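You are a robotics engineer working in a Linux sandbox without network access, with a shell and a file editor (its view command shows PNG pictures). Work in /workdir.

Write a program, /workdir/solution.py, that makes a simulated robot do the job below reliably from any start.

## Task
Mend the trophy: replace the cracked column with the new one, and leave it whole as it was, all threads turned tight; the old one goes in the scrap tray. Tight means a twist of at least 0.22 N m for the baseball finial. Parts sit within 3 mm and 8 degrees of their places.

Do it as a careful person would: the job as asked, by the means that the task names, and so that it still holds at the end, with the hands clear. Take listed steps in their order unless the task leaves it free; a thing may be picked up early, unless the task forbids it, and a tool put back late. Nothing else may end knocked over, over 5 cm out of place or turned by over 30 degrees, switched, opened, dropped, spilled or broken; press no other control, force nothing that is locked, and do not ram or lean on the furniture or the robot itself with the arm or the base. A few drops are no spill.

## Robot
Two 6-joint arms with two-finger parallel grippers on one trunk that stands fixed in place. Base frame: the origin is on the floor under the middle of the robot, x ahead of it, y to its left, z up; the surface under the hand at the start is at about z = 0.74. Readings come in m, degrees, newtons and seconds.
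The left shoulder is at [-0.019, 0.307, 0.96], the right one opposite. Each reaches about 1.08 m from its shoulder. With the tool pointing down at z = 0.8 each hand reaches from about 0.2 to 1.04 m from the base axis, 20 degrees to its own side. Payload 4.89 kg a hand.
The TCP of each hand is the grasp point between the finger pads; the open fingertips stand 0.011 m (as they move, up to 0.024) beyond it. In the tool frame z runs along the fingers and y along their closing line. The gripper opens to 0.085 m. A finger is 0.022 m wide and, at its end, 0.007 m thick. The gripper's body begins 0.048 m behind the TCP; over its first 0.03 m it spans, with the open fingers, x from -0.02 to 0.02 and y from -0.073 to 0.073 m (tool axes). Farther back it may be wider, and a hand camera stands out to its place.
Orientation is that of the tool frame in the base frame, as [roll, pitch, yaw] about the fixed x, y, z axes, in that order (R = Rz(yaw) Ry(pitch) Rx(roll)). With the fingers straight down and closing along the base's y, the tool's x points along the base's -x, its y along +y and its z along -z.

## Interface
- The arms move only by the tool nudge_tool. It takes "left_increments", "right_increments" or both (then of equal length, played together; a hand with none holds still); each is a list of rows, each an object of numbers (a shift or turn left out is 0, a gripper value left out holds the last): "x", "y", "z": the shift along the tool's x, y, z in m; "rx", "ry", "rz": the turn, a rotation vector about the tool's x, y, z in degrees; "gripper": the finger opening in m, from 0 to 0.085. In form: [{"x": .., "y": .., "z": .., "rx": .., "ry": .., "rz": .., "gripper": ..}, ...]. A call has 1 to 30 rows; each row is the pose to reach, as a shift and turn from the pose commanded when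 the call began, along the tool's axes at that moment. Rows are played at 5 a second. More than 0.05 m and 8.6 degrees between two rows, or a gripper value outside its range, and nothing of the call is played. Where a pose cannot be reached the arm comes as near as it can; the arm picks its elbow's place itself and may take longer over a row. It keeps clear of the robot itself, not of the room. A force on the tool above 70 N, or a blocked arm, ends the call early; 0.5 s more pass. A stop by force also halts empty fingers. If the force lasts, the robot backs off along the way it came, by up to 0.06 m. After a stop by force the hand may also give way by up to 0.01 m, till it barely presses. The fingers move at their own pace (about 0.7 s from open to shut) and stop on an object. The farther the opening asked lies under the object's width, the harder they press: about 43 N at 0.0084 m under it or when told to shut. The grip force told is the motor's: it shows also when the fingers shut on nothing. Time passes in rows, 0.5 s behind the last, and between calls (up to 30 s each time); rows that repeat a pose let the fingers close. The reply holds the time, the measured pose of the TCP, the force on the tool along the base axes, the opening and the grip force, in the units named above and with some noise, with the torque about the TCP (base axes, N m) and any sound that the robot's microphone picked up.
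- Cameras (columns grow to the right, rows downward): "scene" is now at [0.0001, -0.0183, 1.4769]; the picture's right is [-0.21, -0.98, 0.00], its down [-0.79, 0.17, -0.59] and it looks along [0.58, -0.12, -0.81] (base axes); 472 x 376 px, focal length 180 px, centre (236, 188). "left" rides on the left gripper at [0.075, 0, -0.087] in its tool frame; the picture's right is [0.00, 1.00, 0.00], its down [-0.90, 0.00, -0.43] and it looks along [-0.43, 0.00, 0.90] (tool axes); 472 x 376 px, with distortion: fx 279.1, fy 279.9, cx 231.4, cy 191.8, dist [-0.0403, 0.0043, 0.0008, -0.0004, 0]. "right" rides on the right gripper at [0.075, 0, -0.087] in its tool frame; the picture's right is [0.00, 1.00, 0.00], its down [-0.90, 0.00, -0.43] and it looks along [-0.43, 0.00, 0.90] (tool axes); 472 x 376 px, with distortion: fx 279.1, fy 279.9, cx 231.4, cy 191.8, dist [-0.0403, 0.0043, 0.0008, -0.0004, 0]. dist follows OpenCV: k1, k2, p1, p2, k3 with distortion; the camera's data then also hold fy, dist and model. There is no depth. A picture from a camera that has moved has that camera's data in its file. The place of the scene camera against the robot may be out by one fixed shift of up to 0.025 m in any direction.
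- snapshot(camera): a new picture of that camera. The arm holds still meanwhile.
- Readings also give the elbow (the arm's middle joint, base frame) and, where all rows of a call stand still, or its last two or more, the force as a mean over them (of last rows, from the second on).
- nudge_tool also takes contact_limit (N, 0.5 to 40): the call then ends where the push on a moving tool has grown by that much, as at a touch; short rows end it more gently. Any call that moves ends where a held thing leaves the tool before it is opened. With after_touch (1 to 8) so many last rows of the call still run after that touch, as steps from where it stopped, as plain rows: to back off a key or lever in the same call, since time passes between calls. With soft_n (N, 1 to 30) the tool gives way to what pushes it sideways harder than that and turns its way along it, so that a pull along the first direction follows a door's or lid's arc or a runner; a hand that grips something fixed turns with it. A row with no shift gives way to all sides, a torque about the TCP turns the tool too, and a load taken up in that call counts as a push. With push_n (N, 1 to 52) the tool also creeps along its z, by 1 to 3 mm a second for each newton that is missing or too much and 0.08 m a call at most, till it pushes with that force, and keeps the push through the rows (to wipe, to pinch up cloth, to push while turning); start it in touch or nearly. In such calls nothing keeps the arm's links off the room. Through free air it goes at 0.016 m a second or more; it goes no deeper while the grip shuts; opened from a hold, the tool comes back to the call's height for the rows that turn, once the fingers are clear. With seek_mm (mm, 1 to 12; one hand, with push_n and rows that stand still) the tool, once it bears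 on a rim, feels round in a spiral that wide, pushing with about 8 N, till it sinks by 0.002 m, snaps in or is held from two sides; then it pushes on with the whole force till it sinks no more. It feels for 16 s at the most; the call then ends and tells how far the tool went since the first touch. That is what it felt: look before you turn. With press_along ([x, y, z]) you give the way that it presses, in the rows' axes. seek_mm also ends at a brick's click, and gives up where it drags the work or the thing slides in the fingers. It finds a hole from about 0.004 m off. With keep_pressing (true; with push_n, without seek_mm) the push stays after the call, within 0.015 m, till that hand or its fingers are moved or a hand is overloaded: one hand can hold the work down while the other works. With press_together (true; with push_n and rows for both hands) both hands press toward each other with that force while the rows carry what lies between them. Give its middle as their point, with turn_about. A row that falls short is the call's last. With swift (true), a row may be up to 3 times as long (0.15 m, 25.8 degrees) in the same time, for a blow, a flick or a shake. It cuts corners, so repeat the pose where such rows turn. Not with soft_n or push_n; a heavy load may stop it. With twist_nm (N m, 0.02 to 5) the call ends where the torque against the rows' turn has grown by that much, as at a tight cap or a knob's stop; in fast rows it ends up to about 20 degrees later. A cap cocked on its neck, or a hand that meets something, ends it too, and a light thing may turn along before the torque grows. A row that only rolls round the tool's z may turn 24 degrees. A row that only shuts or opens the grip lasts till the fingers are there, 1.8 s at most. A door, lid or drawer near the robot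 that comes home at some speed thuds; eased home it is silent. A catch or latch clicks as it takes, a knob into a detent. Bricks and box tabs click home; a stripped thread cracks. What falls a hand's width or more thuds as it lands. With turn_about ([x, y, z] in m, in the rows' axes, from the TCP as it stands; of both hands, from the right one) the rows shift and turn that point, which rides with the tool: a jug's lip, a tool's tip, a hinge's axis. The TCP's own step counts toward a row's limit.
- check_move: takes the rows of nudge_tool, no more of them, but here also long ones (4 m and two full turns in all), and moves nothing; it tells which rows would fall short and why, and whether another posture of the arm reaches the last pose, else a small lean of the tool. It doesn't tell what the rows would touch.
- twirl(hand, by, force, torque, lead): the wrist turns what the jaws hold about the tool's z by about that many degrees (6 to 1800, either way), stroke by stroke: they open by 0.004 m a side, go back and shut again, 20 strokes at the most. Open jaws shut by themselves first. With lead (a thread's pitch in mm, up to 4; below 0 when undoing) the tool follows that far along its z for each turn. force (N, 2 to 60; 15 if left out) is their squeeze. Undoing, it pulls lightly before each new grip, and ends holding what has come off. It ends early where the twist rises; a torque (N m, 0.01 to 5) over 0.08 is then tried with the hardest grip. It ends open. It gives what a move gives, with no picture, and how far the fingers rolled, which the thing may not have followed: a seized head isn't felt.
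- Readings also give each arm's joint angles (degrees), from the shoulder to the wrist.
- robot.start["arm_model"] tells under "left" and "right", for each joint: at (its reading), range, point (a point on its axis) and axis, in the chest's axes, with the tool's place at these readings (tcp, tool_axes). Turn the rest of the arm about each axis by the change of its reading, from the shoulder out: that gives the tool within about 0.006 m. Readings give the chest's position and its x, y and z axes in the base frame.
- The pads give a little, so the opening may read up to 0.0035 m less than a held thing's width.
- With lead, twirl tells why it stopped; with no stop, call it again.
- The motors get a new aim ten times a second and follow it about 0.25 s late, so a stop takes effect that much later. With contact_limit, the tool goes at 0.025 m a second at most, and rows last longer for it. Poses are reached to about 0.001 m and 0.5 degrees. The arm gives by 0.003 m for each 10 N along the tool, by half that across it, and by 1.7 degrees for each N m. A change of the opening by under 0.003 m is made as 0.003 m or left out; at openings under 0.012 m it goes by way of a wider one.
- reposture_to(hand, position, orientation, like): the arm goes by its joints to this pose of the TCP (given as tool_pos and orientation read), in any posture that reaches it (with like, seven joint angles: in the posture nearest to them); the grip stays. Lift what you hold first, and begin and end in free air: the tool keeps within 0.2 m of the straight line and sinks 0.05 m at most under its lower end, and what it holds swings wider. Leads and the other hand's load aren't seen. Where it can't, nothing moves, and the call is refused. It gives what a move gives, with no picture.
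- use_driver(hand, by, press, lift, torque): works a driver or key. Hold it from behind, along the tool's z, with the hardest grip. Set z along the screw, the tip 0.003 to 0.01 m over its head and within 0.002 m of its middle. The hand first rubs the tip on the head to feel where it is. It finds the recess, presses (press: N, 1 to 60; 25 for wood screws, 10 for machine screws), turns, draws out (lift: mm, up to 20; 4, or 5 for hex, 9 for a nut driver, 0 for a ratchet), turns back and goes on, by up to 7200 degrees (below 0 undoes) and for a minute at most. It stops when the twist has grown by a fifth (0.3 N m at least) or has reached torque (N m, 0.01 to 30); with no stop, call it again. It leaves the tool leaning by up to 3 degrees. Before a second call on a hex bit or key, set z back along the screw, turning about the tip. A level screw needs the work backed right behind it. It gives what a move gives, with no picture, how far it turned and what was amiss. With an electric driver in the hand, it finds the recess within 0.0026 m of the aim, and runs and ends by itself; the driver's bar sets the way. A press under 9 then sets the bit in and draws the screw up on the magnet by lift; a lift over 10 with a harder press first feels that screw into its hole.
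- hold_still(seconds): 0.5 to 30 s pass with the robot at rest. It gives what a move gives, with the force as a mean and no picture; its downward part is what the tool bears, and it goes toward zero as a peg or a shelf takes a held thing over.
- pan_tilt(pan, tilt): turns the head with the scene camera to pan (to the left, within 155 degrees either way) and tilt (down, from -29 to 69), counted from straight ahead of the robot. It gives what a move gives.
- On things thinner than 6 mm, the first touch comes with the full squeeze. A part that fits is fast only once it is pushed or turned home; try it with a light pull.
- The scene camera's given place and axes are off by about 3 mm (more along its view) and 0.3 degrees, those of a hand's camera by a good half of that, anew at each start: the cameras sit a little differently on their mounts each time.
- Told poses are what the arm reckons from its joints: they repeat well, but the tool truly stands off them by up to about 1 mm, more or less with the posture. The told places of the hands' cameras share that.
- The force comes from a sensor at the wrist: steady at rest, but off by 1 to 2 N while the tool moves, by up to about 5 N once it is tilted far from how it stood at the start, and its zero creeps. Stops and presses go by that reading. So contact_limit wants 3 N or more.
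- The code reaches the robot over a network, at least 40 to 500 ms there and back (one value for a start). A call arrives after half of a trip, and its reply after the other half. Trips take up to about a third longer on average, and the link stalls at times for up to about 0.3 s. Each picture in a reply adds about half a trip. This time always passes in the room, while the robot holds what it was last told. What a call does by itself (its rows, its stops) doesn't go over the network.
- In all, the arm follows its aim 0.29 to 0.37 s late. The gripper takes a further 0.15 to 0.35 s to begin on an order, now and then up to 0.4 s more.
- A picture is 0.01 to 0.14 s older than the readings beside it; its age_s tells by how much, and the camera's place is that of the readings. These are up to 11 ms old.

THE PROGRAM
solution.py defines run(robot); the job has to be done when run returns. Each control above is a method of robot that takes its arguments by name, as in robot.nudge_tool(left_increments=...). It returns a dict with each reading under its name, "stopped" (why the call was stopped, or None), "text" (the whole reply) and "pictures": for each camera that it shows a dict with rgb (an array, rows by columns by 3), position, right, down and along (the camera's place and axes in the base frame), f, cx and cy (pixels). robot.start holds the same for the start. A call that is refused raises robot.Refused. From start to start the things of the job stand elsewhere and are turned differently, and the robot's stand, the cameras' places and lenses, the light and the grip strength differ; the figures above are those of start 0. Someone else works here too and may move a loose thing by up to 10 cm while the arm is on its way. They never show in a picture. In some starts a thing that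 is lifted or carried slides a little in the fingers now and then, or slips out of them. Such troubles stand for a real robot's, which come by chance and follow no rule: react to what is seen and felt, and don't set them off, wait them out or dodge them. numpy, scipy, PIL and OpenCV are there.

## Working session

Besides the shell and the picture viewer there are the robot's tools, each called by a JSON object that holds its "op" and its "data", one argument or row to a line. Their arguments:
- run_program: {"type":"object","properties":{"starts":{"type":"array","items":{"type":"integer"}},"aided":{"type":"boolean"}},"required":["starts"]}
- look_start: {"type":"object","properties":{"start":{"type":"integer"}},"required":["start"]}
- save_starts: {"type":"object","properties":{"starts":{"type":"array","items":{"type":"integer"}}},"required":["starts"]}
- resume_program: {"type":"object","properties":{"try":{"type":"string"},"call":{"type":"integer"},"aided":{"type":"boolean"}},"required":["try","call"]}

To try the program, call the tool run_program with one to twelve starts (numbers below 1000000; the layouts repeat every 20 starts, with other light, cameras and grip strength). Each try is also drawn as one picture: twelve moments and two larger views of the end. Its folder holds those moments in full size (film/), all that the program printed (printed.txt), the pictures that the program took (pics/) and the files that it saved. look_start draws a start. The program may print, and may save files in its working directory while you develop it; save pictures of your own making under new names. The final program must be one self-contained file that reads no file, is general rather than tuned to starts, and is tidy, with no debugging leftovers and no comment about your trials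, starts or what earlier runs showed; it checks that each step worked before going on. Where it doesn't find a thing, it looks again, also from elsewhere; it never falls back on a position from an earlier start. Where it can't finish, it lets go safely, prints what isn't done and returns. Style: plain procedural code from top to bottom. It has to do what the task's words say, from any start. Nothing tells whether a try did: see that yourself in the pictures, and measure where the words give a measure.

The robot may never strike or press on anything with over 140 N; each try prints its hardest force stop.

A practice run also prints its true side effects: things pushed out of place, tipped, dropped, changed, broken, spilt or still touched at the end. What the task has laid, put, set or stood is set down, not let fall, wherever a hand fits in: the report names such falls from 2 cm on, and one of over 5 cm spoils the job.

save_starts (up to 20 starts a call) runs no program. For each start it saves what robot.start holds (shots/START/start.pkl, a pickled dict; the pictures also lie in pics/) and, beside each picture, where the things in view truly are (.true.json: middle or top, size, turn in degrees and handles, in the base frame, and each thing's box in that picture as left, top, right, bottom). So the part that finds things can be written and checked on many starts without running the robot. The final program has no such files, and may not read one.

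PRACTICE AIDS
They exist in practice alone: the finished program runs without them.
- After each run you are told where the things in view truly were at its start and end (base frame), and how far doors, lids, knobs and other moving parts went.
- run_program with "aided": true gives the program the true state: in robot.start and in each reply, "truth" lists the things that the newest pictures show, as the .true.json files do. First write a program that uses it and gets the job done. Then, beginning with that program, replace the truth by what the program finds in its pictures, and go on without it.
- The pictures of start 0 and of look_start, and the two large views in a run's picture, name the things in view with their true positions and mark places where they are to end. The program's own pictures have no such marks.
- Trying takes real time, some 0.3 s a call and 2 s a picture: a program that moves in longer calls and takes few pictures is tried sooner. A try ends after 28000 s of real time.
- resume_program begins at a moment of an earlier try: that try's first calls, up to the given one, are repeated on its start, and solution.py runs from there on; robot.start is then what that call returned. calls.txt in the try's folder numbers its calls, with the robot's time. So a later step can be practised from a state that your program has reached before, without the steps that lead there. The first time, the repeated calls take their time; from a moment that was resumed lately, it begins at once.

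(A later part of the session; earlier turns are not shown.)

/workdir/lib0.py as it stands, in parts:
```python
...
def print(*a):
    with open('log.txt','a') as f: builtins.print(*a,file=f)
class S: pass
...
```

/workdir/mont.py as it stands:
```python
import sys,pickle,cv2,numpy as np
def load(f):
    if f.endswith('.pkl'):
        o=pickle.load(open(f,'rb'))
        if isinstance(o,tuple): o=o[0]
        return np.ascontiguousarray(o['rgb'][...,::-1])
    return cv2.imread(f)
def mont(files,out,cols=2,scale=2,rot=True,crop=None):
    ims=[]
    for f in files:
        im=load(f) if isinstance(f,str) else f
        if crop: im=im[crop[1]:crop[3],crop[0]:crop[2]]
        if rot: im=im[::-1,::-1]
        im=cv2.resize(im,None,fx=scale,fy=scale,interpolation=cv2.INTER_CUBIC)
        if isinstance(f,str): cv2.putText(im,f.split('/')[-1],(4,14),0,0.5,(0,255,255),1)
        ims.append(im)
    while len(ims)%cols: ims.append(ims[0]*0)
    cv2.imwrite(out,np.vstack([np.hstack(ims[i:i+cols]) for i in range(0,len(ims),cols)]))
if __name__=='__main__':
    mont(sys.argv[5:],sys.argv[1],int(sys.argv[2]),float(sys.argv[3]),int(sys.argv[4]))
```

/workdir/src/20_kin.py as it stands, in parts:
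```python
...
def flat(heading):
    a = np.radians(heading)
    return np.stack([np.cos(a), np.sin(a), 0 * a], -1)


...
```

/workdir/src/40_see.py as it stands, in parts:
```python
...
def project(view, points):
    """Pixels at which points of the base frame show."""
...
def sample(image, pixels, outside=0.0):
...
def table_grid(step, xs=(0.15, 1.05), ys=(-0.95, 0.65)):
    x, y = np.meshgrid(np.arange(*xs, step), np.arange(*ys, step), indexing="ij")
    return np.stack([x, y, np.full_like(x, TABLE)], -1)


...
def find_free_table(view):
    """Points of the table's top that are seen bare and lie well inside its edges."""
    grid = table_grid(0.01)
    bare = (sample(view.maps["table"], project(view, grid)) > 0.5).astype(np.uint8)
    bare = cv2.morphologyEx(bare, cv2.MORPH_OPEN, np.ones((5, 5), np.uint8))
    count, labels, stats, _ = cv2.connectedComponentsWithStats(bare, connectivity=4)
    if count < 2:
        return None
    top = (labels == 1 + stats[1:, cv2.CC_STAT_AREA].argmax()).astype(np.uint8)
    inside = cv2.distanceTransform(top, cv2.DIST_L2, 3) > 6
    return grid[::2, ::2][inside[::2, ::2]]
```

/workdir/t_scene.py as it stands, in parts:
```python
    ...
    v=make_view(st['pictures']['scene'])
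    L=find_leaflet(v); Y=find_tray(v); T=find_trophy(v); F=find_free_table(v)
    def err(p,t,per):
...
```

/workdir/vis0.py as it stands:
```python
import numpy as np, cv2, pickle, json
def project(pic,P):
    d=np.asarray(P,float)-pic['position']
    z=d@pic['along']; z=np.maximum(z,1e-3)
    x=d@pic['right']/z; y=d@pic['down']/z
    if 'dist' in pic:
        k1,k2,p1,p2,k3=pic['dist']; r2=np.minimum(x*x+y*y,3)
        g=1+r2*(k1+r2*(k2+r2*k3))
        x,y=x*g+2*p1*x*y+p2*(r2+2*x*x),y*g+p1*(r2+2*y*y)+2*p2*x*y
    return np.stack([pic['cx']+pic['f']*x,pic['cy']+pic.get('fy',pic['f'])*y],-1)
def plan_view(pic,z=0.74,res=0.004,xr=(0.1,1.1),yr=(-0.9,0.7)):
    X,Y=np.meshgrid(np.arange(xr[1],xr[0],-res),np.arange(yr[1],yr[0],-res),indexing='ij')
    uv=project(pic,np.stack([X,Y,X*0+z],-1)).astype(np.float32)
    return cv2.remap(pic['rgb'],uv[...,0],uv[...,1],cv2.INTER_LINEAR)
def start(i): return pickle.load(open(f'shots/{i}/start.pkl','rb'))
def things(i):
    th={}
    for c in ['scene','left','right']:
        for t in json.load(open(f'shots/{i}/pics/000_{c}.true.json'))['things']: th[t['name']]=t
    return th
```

View /workdir/start0/pics/000_scene.png

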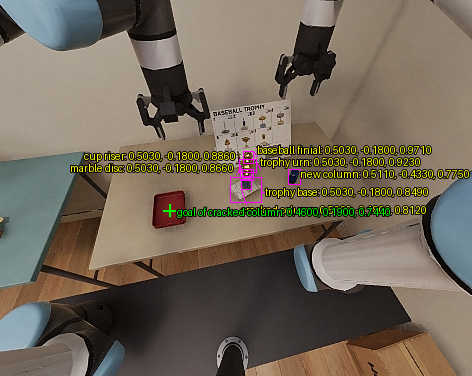

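```bash
cd /workdir && R=runs/005_start3; python3 mont.py my/a.png 4 1 1 $R/fin_hand.pkl $R/fin_table.pkl $R/urn_top.pkl $R/urn_hand0.pkl $R/urn_table.pkl $R/riser_top.pkl $R/riser_hand0.pkl $R/riser_hand1.pkl $R/riser_table.pkl $R/disc_hand1.pkl $R/disc_table.pkl $R/ring_top.pkl $R/ring_hand1.pkl $R/ring_table.pkl $R/cracked_hand1.pkl $R/rod1.pkl
```

```text
(no output)
```

View /workdir/my/a.png

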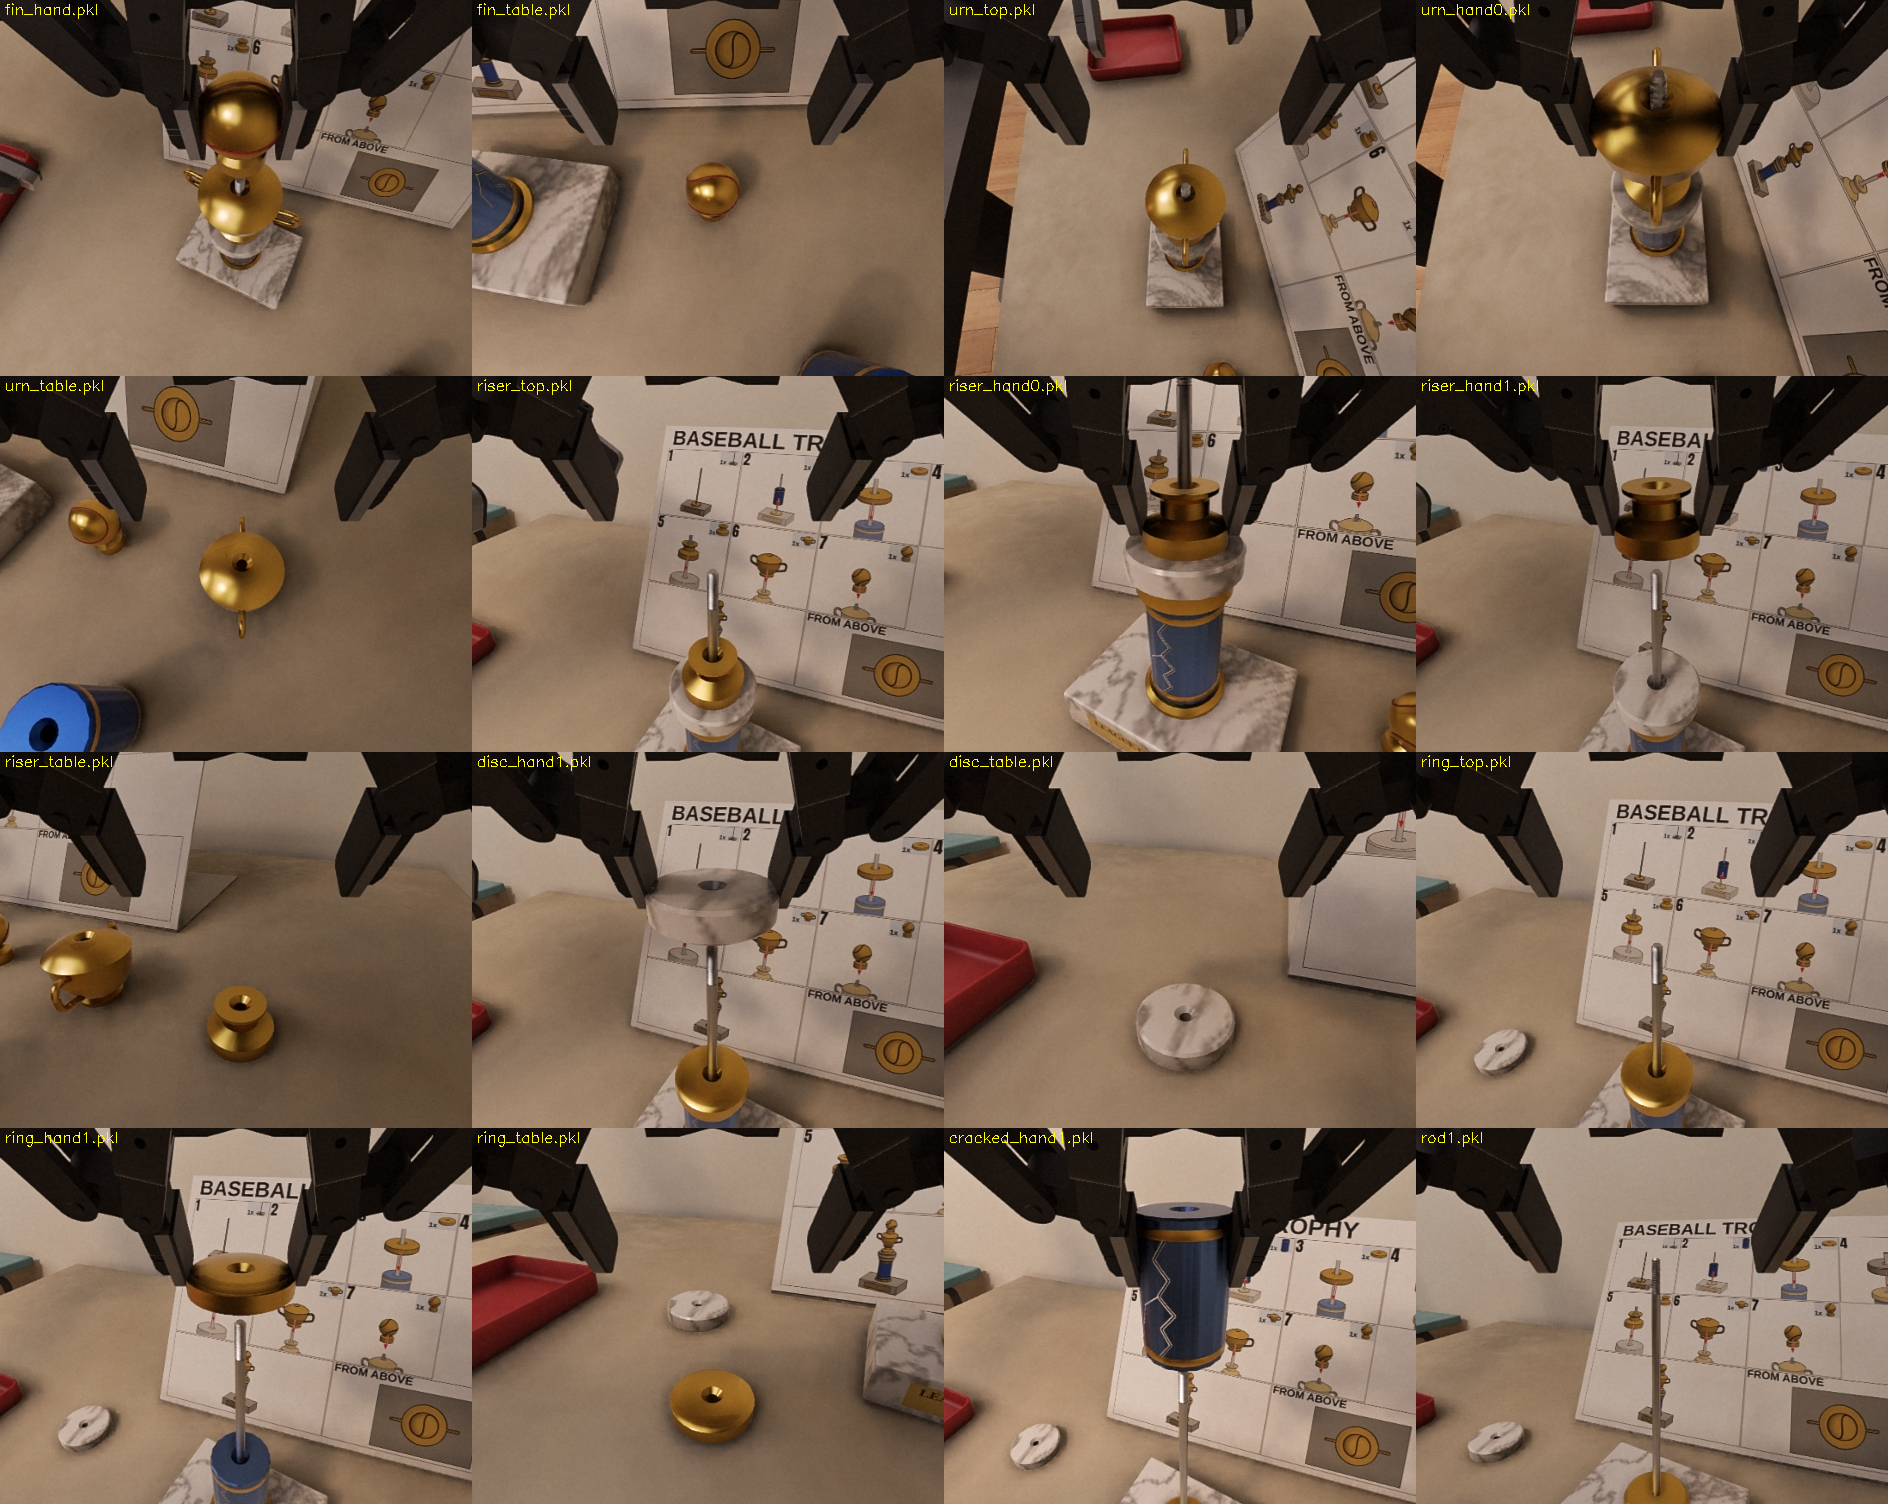

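```bash
cd /workdir && python3 -c "
import pickle
p,t=pickle.load(open('runs/005_start3/riser_hand1.pkl','rb'))
print({k:v for k,v in p.items() if k!='rgb'})
for x in t: print(x)
"; cat runs/005_start3/calls.txt | head -30; grep -n "" runs/005_start3/log.txt | sed -n 1,14p | cut -c1-260; cat runs/005_start3/printed.txt | tail -20
```

```text
{'position': array([ 0.3409, -0.1998,  1.0309]), 'right': array([-0.3441,  0.9389,  0.0022]), 'down': array([0.4655, 0.1686, 0.8687]), 'along': array([ 0.8154,  0.3   , -0.4952]), 'f': 279.1, 'cx': 231.4, 'cy': 191.8, 'fy': 279.9, 'dist': array([-0.0403,  0.0043,  0.0008, -0.0004,  0.    ]), 'model': 'radial', 'age_s': 0.033}
{'name': 'trophy base', 'centre': [0.453, -0.159, 0.849], 'size': [0.13, 0.09, 0.219], 'yaw': -98.0, 'tilt': 0, 'foot_top_z': [0.74, 0.959]}
{'name': 'new column', 'centre': [0.353, -0.371, 0.775], 'size': [0.042, 0.042, 0.07], 'yaw': -22.0, 'tilt': 0, 'foot_top_z': [0.74, 0.81]}
{'name': 'column ring', 'centre': [0.453, -0.159, 0.853], 'size': [0.05, 0.05, 0.012], 'yaw': -98.0, 'tilt': 0, 'foot_top_z': [0.847, 0.859]}
{'name': 'marble disc', 'centre': [0.453, -0.159, 0.866], 'size': [0.058, 0.058, 0.014], 'yaw': -98.0, 'tilt': 0, 'foot_top_z': [0.859, 0.873]}
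{'name': 'cup riser', 'centre': [0.454, -0.159, 0.988], 'size': [0.04, 0.04, 0.026], 'yaw': -96.0, 'tilt': 0, 'foot_top_z': [0.975, 1.002]}
{'name': 'trophy urn', 'centre': [0.471, -0.42, 0.764], 'size': [0.091, 0.057, 0.048], 'yaw': -160.0, 'tilt': 0, 'foot_top_z': [0.74, 0.788]}
{'name': 'baseball finial', 'centre': [0.471, -0.3, 0.764], 'size': [0.035, 0.035, 0.048], 'yaw': -174.0, 'tilt': 0, 'foot_top_z': [0.74, 0.788]}
{'name': 'cracked column', 'centre': [0.453, -0.159, 0.812], 'size': [0.042, 0.042, 0.07], 'yaw': -98.0, 'tilt': 0, 'foot_top_z': [0.777, 0.847]}
{'name': 'scrap', 'top': [0.41, 0.24, 0.744], 'size': [0.134, 0.164], 'yaw': -90.0}
{'name': 'trophy leaflet', 'centre': [0.656, -0.214, 0.873], 'size': [0.42, 0.193, 0.265], 'yaw': -88.0, 'tilt': 0, 'foot_top_z': [0.74, 1.005]}
{'name': 'scrap tray', 'centre': [0.41, 0.24, 0.755], 'size': [0.14, 0.17, 0.03], 'yaw': -90.0, 'tilt': 0, 'foot_top_z': [0.74, 0.77]}
1 1.8 s nudge_tool
2 4.3 s nudge_tool
3 6.7 s nudge_tool
4 8.2 s nudge_tool
5 10.8 s nudge_tool
6 14.7 s nudge_tool
7 20.2 s nudge_tool
8 24.2 s nudge_tool
9 30.5 s nudge_tool
10 34.1 s nudge_tool
11 35.6 s nudge_tool
12 39.6 s nudge_tool
13 41.1 s nudge_tool
14 46.4 s nudge_tool
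15 50.4 s nudge_tool
16 51.9 s nudge_tool
17 57.2 s nudge_tool
18 61.2 s nudge_tool
19 62.7 s nudge_tool
20 67.8 s nudge_tool
21 71.8 s nudge_tool
22 73.3 s nudge_tool
23 78.7 s nudge_tool
24 82.6 s nudge_tool
25 84.2 s nudge_tool
26 84.5 s snapshot
27 86.3 s nudge_tool
28 86.6 s snapshot
29 89.3 s nudge_tool
30 89.7 s snapshot
1:move left [ 0.453  -0.015   1.0989] -> [ 0.4525 -0.0147  1.0999] ang 0.24 F [-2.5, 1.0, 1.3] T [0.07, -0.19, 0.34] w 0.0851 0.1 stop None t 34.1 []
2:move left [ 0.453  -0.065   0.9989] -> [ 0.4529 -0.0646  0.9991] ang 0.22 F [-2.1, 0.8, 1.6] T [0.13, -0.16, 0.32] w 0.0851 0.0 stop None t 35.6 []
3:   t 39.6 p [0.4531, -0.1589, 0.9832] [179.8, 0.0, 2.1] F [0.3, 0.4, 0.0] None T [0.0, 0.04, -0.02] w 0.034 42.3 j7 -164.9 stop None real 2314.1
4:      | right joints allow a turn about the tool's z of: [340.0, -10.0]
5:   t 41.1 p [0.4531, -0.1589, 0.9833] [179.8, 0.1, 2.1] F [0.4, 0.6, -6.2] [0.67, 0.72, -5.2] T [-0.05, 0.02, 0.04] w 0.034 42.1 j7 -164.9 stop None real 2325.7
6:      | right joints allow a turn about the tool's z of: [340.0, -10.0]
7:     trophy base [0.453, -0.159, 0.849] -98.0 0
8:     trophy urn [0.453, -0.159, 0.923] -98.0 0
9:     baseball finial [0.453, -0.159, 0.975] 172.0 0
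10:   t 46.4 p [0.453, -0.1589, 0.9837] [-180.0, 0.0, 32.1] F [0.2, 0.7, 0.2] None T [-0.12, 0.05, 0.03] w 0.0344 41.4 j7 165.0 stop None real 2347.5
11:      | right joints allow a turn about the tool's z of: [10.0, -340.0]
12:   t 50.4 p [0.4529, -0.1589, 0.9849] [180.0, -0.1, 2.3] F [0.4, 0.1, 0.2] None T [-0.01, 0.04, -0.03] w 0.0344 41.8 j7 -165.2 stop None real 2378.3
13:      | right joints allow a turn about the tool's z of: [340.0, -10.0]
14:   t 51.9 p [0.4529, -0.1588, 0.9849] [180.0, -0.1, 2.3] F [0.3, 0.0, -3.0] [0.53, 0.01, -2.78] T [0.03, 0.05, 0.04] w 0.0344 42.1 j7 -165.2 stop None real 2391.8
```

```bash
cd /workdir && python3 -c "
import vis0
for i in range(20):
    st=vis0.start(i); th=vis0.things(i)
    f=lambda n: (th[n].get('centre',th[n].get('top'))[:2],round(th[n]['yaw'])) if n in th else None
    print(i,'T',f('trophy base'),'N',f('new column'),'Y',f('scrap'),'L',f('trophy leaflet'),'R',st['right_tool_pos'],'Lh',st['left_tool_pos'],st['head pan, tilt'])
print(st.keys())
"
```

```text
0 T ([0.503, -0.18], -67) N ([0.511, -0.433], 19) Y ([0.46, 0.19], -90) L None R [0.4698, -0.3047, 1.229] Lh [0.387, 0.03, 1.206] [-12.0, 53.8]
1 T ([0.313, -0.101], -121) N ([0.529, -0.001], -43) Y ([0.41, 0.24], -90) L ([0.737, -0.2], -110) R [0.5428, -0.2865, 1.1871] Lh [0.4665, 0.0873, 1.1725] [17.2, 62.6]
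2 T ([0.504, -0.028], -77) N ([0.396, -0.395], 83) Y ([0.41, 0.24], -90) L ([0.723, -0.085], -95) R [0.504, -0.2449, 1.1788] Lh [0.5125, 0.2267, 1.205] [-1.3, 61.0]
3 T ([0.453, -0.159], -98) N ([0.353, -0.371], -22) Y ([0.41, 0.24], -90) L ([0.656, -0.214], -88) R [0.5389, -0.433, 1.1794] Lh [0.4683, 0.0749, 1.1639] [-7.8, 55.9]
4 T ([0.407, -0.303], -23) N ([0.572, -0.429], 74) Y ([0.46, 0.19], -90) L None R [0.4223, -0.4414, 1.1452] Lh [0.386, -0.0407, 1.1967] [-11.9, 54.4]
5 T ([0.604, -0.21], -114) N ([0.448, -0.094], 41) Y ([0.46, 0.24], -90) L None R [0.5287, -0.4194, 1.2084] Lh [0.4675, 0.078, 1.1554] [1.5, 50.5]
6 T ([0.449, -0.081], -135) N ([0.43, -0.262], -63) Y ([0.46, 0.29], -90) L ([0.742, -0.003], -83) R [0.5774, -0.3639, 1.1964] Lh [0.5439, 0.1347, 1.1592] [-6.1, 57.7]
7 T ([0.35, -0.32], -56) N ([0.475, -0.258], 43) Y ([0.41, 0.09], -90) L None R [0.2712, -0.3893, 1.2257] Lh [0.474, -0.0038, 1.1684] [-13.7, 56.3]
8 T ([0.536, -0.069], -122) N ([0.368, -0.292], 115) Y ([0.46, 0.19], -90) L None R [0.5966, -0.3695, 1.1408] Lh [0.4495, 0.1518, 1.2149] [-0.7, 53.0]
9 T ([0.518, -0.105], -113) N ([0.335, -0.24], 63) Y ([0.46, 0.24], -90) L ([0.706, -0.129], -89) R [0.504, -0.2449, 1.1729] Lh [0.5191, 0.2114, 1.1893] [2.9, 54.7]
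10 T ([0.544, -0.128], -113) N ([0.44, -0.251], -77) Y ([0.51, 0.29], -90) L None R [0.5088, -0.2354, 1.1935] Lh [0.4638, 0.099, 1.2116] [8.5, 51.4]
11 T ([0.383, -0.188], -15) N ([0.473, -0.419], 163) Y ([0.41, 0.19], -90) L ([0.654, -0.145], -101) R [0.4409, -0.3466, 1.2326] Lh [0.469, 0.0725, 1.1507] [-11.0, 59.5]
12 T ([0.431, -0.166], -86) N ([0.543, -0.146], -153) Y ([0.467, 0.046], -166) L None R [0.4932, -0.4842, 1.1844] Lh [0.4649, 0.0932, 1.1516] [-9.4, 54.7]
13 T ([0.399, -0.188], -132) N ([0.383, -0.331], -154) Y ([0.41, 0.19], -90) L ([0.66, -0.268], -76) R [0.5548, -0.5158, 1.1342] Lh [0.4688, 0.0712, 1.1966] [-7.6, 55.7]
14 T ([0.52, -0.251], -134) N ([0.472, -0.516], -25) Y ([0.46, 0.14], -90) L None R [0.6067, -0.486, 1.1531] Lh [0.388, -0.0089, 1.2169] [-17.4, 53.2]
15 T ([0.605, -0.171], -110) N ([0.473, -0.172], -80) Y ([0.46, 0.14], -90) L None R [0.5287, -0.3461, 1.2103] Lh [0.3828, 0.0637, 1.2144] [-13.2, 54.0]
16 T ([0.528, -0.223], -115) N ([0.389, -0.073], 6) Y ([0.41, 0.19], -90) L None R [0.5847, -0.4564, 1.1556] Lh [0.4738, 0.0032, 1.1722] [-3.7, 53.8]
17 T ([0.552, -0.211], -127) N ([0.41, -0.066], -139) Y ([0.41, 0.19], -90) L None R [0.5889, -0.4153, 1.1882] Lh [0.3874, 0.0176, 1.2379] [-1.4, 46.2]
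18 T ([0.56, -0.208], -76) N ([0.518, -0.348], -22) Y ([0.46, 0.14], -90) L None R [0.4481, -0.3364, 1.1972] Lh [0.4656, 0.0923, 1.1469] [-3.2, 51.7]
19 T ([0.476, -0.239], -86) N ([0.433, -0.485], -95) Y ([0.51, 0.14], -90) L None R [0.4677, -0.4546, 1.1564] Lh [0.4732, 0.0209, 1.1614] [-17.9, 52.8]
dict_keys(['stopped', 'text', 'clock', 'left_tool_pos', 'left_orientation', 'left_force', 'left_wrist_torque', 'left_gripper_width', 'left_grip_force', 'left_joint angles', 'left_elbow', 'right_tool_pos', 'right_orientation', 'right_force', 'right_wrist_torque', 'right_gripper_width', 'right_grip_force', 'right_joint angles', 'right_elbow', 'chest position', 'chest axes', 'head pan, tilt', 'pictures', 'arm_model'])
```

```bash
cd /workdir && python3 - <<'EOF'
import re
s=open('src/40_see.py').read()
s=s.replace('''    """Points of the table's top that are seen bare and lie well inside its edges."""
    grid = table_grid(0.01)
    bare = (sample(view.maps["table"], project(view, grid)) > 0.5).astype(np.uint8)
''','''    """Points of the table's top that are seen bare, well inside its edges and near what stands on it."""
    grid = table_grid(0.01)
    bare = (sample(view.maps["table"], project(view, grid)) > 0.5).astype(np.uint8)
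''')
s=s.replace('''    inside = cv2.distanceTransform(top, cv2.DIST_L2, 3) > 6
''','''    inside = cv2.distanceTransform(top, cv2.DIST_L2, 3) > 6
    known = [S.trophy, S.tray, *S.loose.values()]
    if S.leaflet is not None:
        known += [S.leaflet + side * LEAFLET[0] / 2 * flat(S.leaflet[2]) for side in (-1, 1)]
    known = np.array(known)
    inside &= ((grid[..., 0] < known[:, 0].max() + 0.05) & (grid[..., 1] > known[:, 1].min() - 0.1)
               & (grid[..., 1] < known[:, 1].max() + 0.05))
''')
open('src/40_see.py','w').write(s)
s=open('t_scene.py').read()
s=s.replace("F=find_free_table(v)","S.leaflet,S.tray,S.trophy=L,Y,T; S.loose={'new column':np.array([*th['new column']['centre'][:2],0])}; F=find_free_table(v)")
open('t_scene.py','w').write(s)
EOF
python3 t_scene.py | cut -c1-100
```

```text
0 leaf ? tray [7, 6, 0] trophy [3, 8, 3] 448 0.13
1 leaf [-1, 9, 1] tray [-2, 4, -1] trophy [-3, 11, 1] 420 0.11
2 leaf [-15, 7, 0] tray [-15, 4, -1] trophy [-14, 6, 1] 446 0.1
3 leaf [-4, -12, -1] tray [-11, -11, 0] trophy [-5, -9, 2] 332 0.1
4 leaf ? tray [1, -10, 0] trophy [-3, 1, 7] 364 0.1
5 leaf ? tray [-5, 12, 0] trophy [-2, 18, -2] 272 0.1
6 leaf [-12, -4, 0] tray [-11, -4, 0] trophy [-9, -1, 3] 244 0.1
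7 leaf ? tray [4, 3, 0] trophy [0, 12, 4] 327 0.1
8 leaf ? tray [-10, 13, -1] trophy [-12, 13, 2] 325 0.1
9 leaf [2, -3, 0] tray [-2, -8, -1] trophy [0, -3, 5] 269 0.1
10 leaf ? tray [-8, -7, 0] trophy [-12, -2, 1] 301 0.1
11 leaf [-13, 8, 0] tray [-13, 9, -1] trophy [-17, 12, 3] 266 0.1
12 leaf ? tray [7, -13, 1] trophy [11, -4, 2] 180 0.1
13 leaf [-2, -3, 0] tray [-9, 0, 2] trophy [-7, 0, 0] 337 0.1
14 leaf ? tray [-10, -11, 0] trophy [-10, -7, 2] 428 0.1
15 leaf ? tray [0, 6, 2] trophy [3, 13, -2] 619 0.1
16 leaf ? tray [-18, -5, 2] trophy [-18, -3, -1] 378 0.1
17 leaf ? tray [4, -3, 1] trophy [0, -1, -1] 232 0.1
18 leaf ? tray [11, 3, -1] trophy [12, 6, 0] 339 0.1
19 leaf ? tray [-16, 12, 0] trophy [-10, 17, 2] 486 0.1
```

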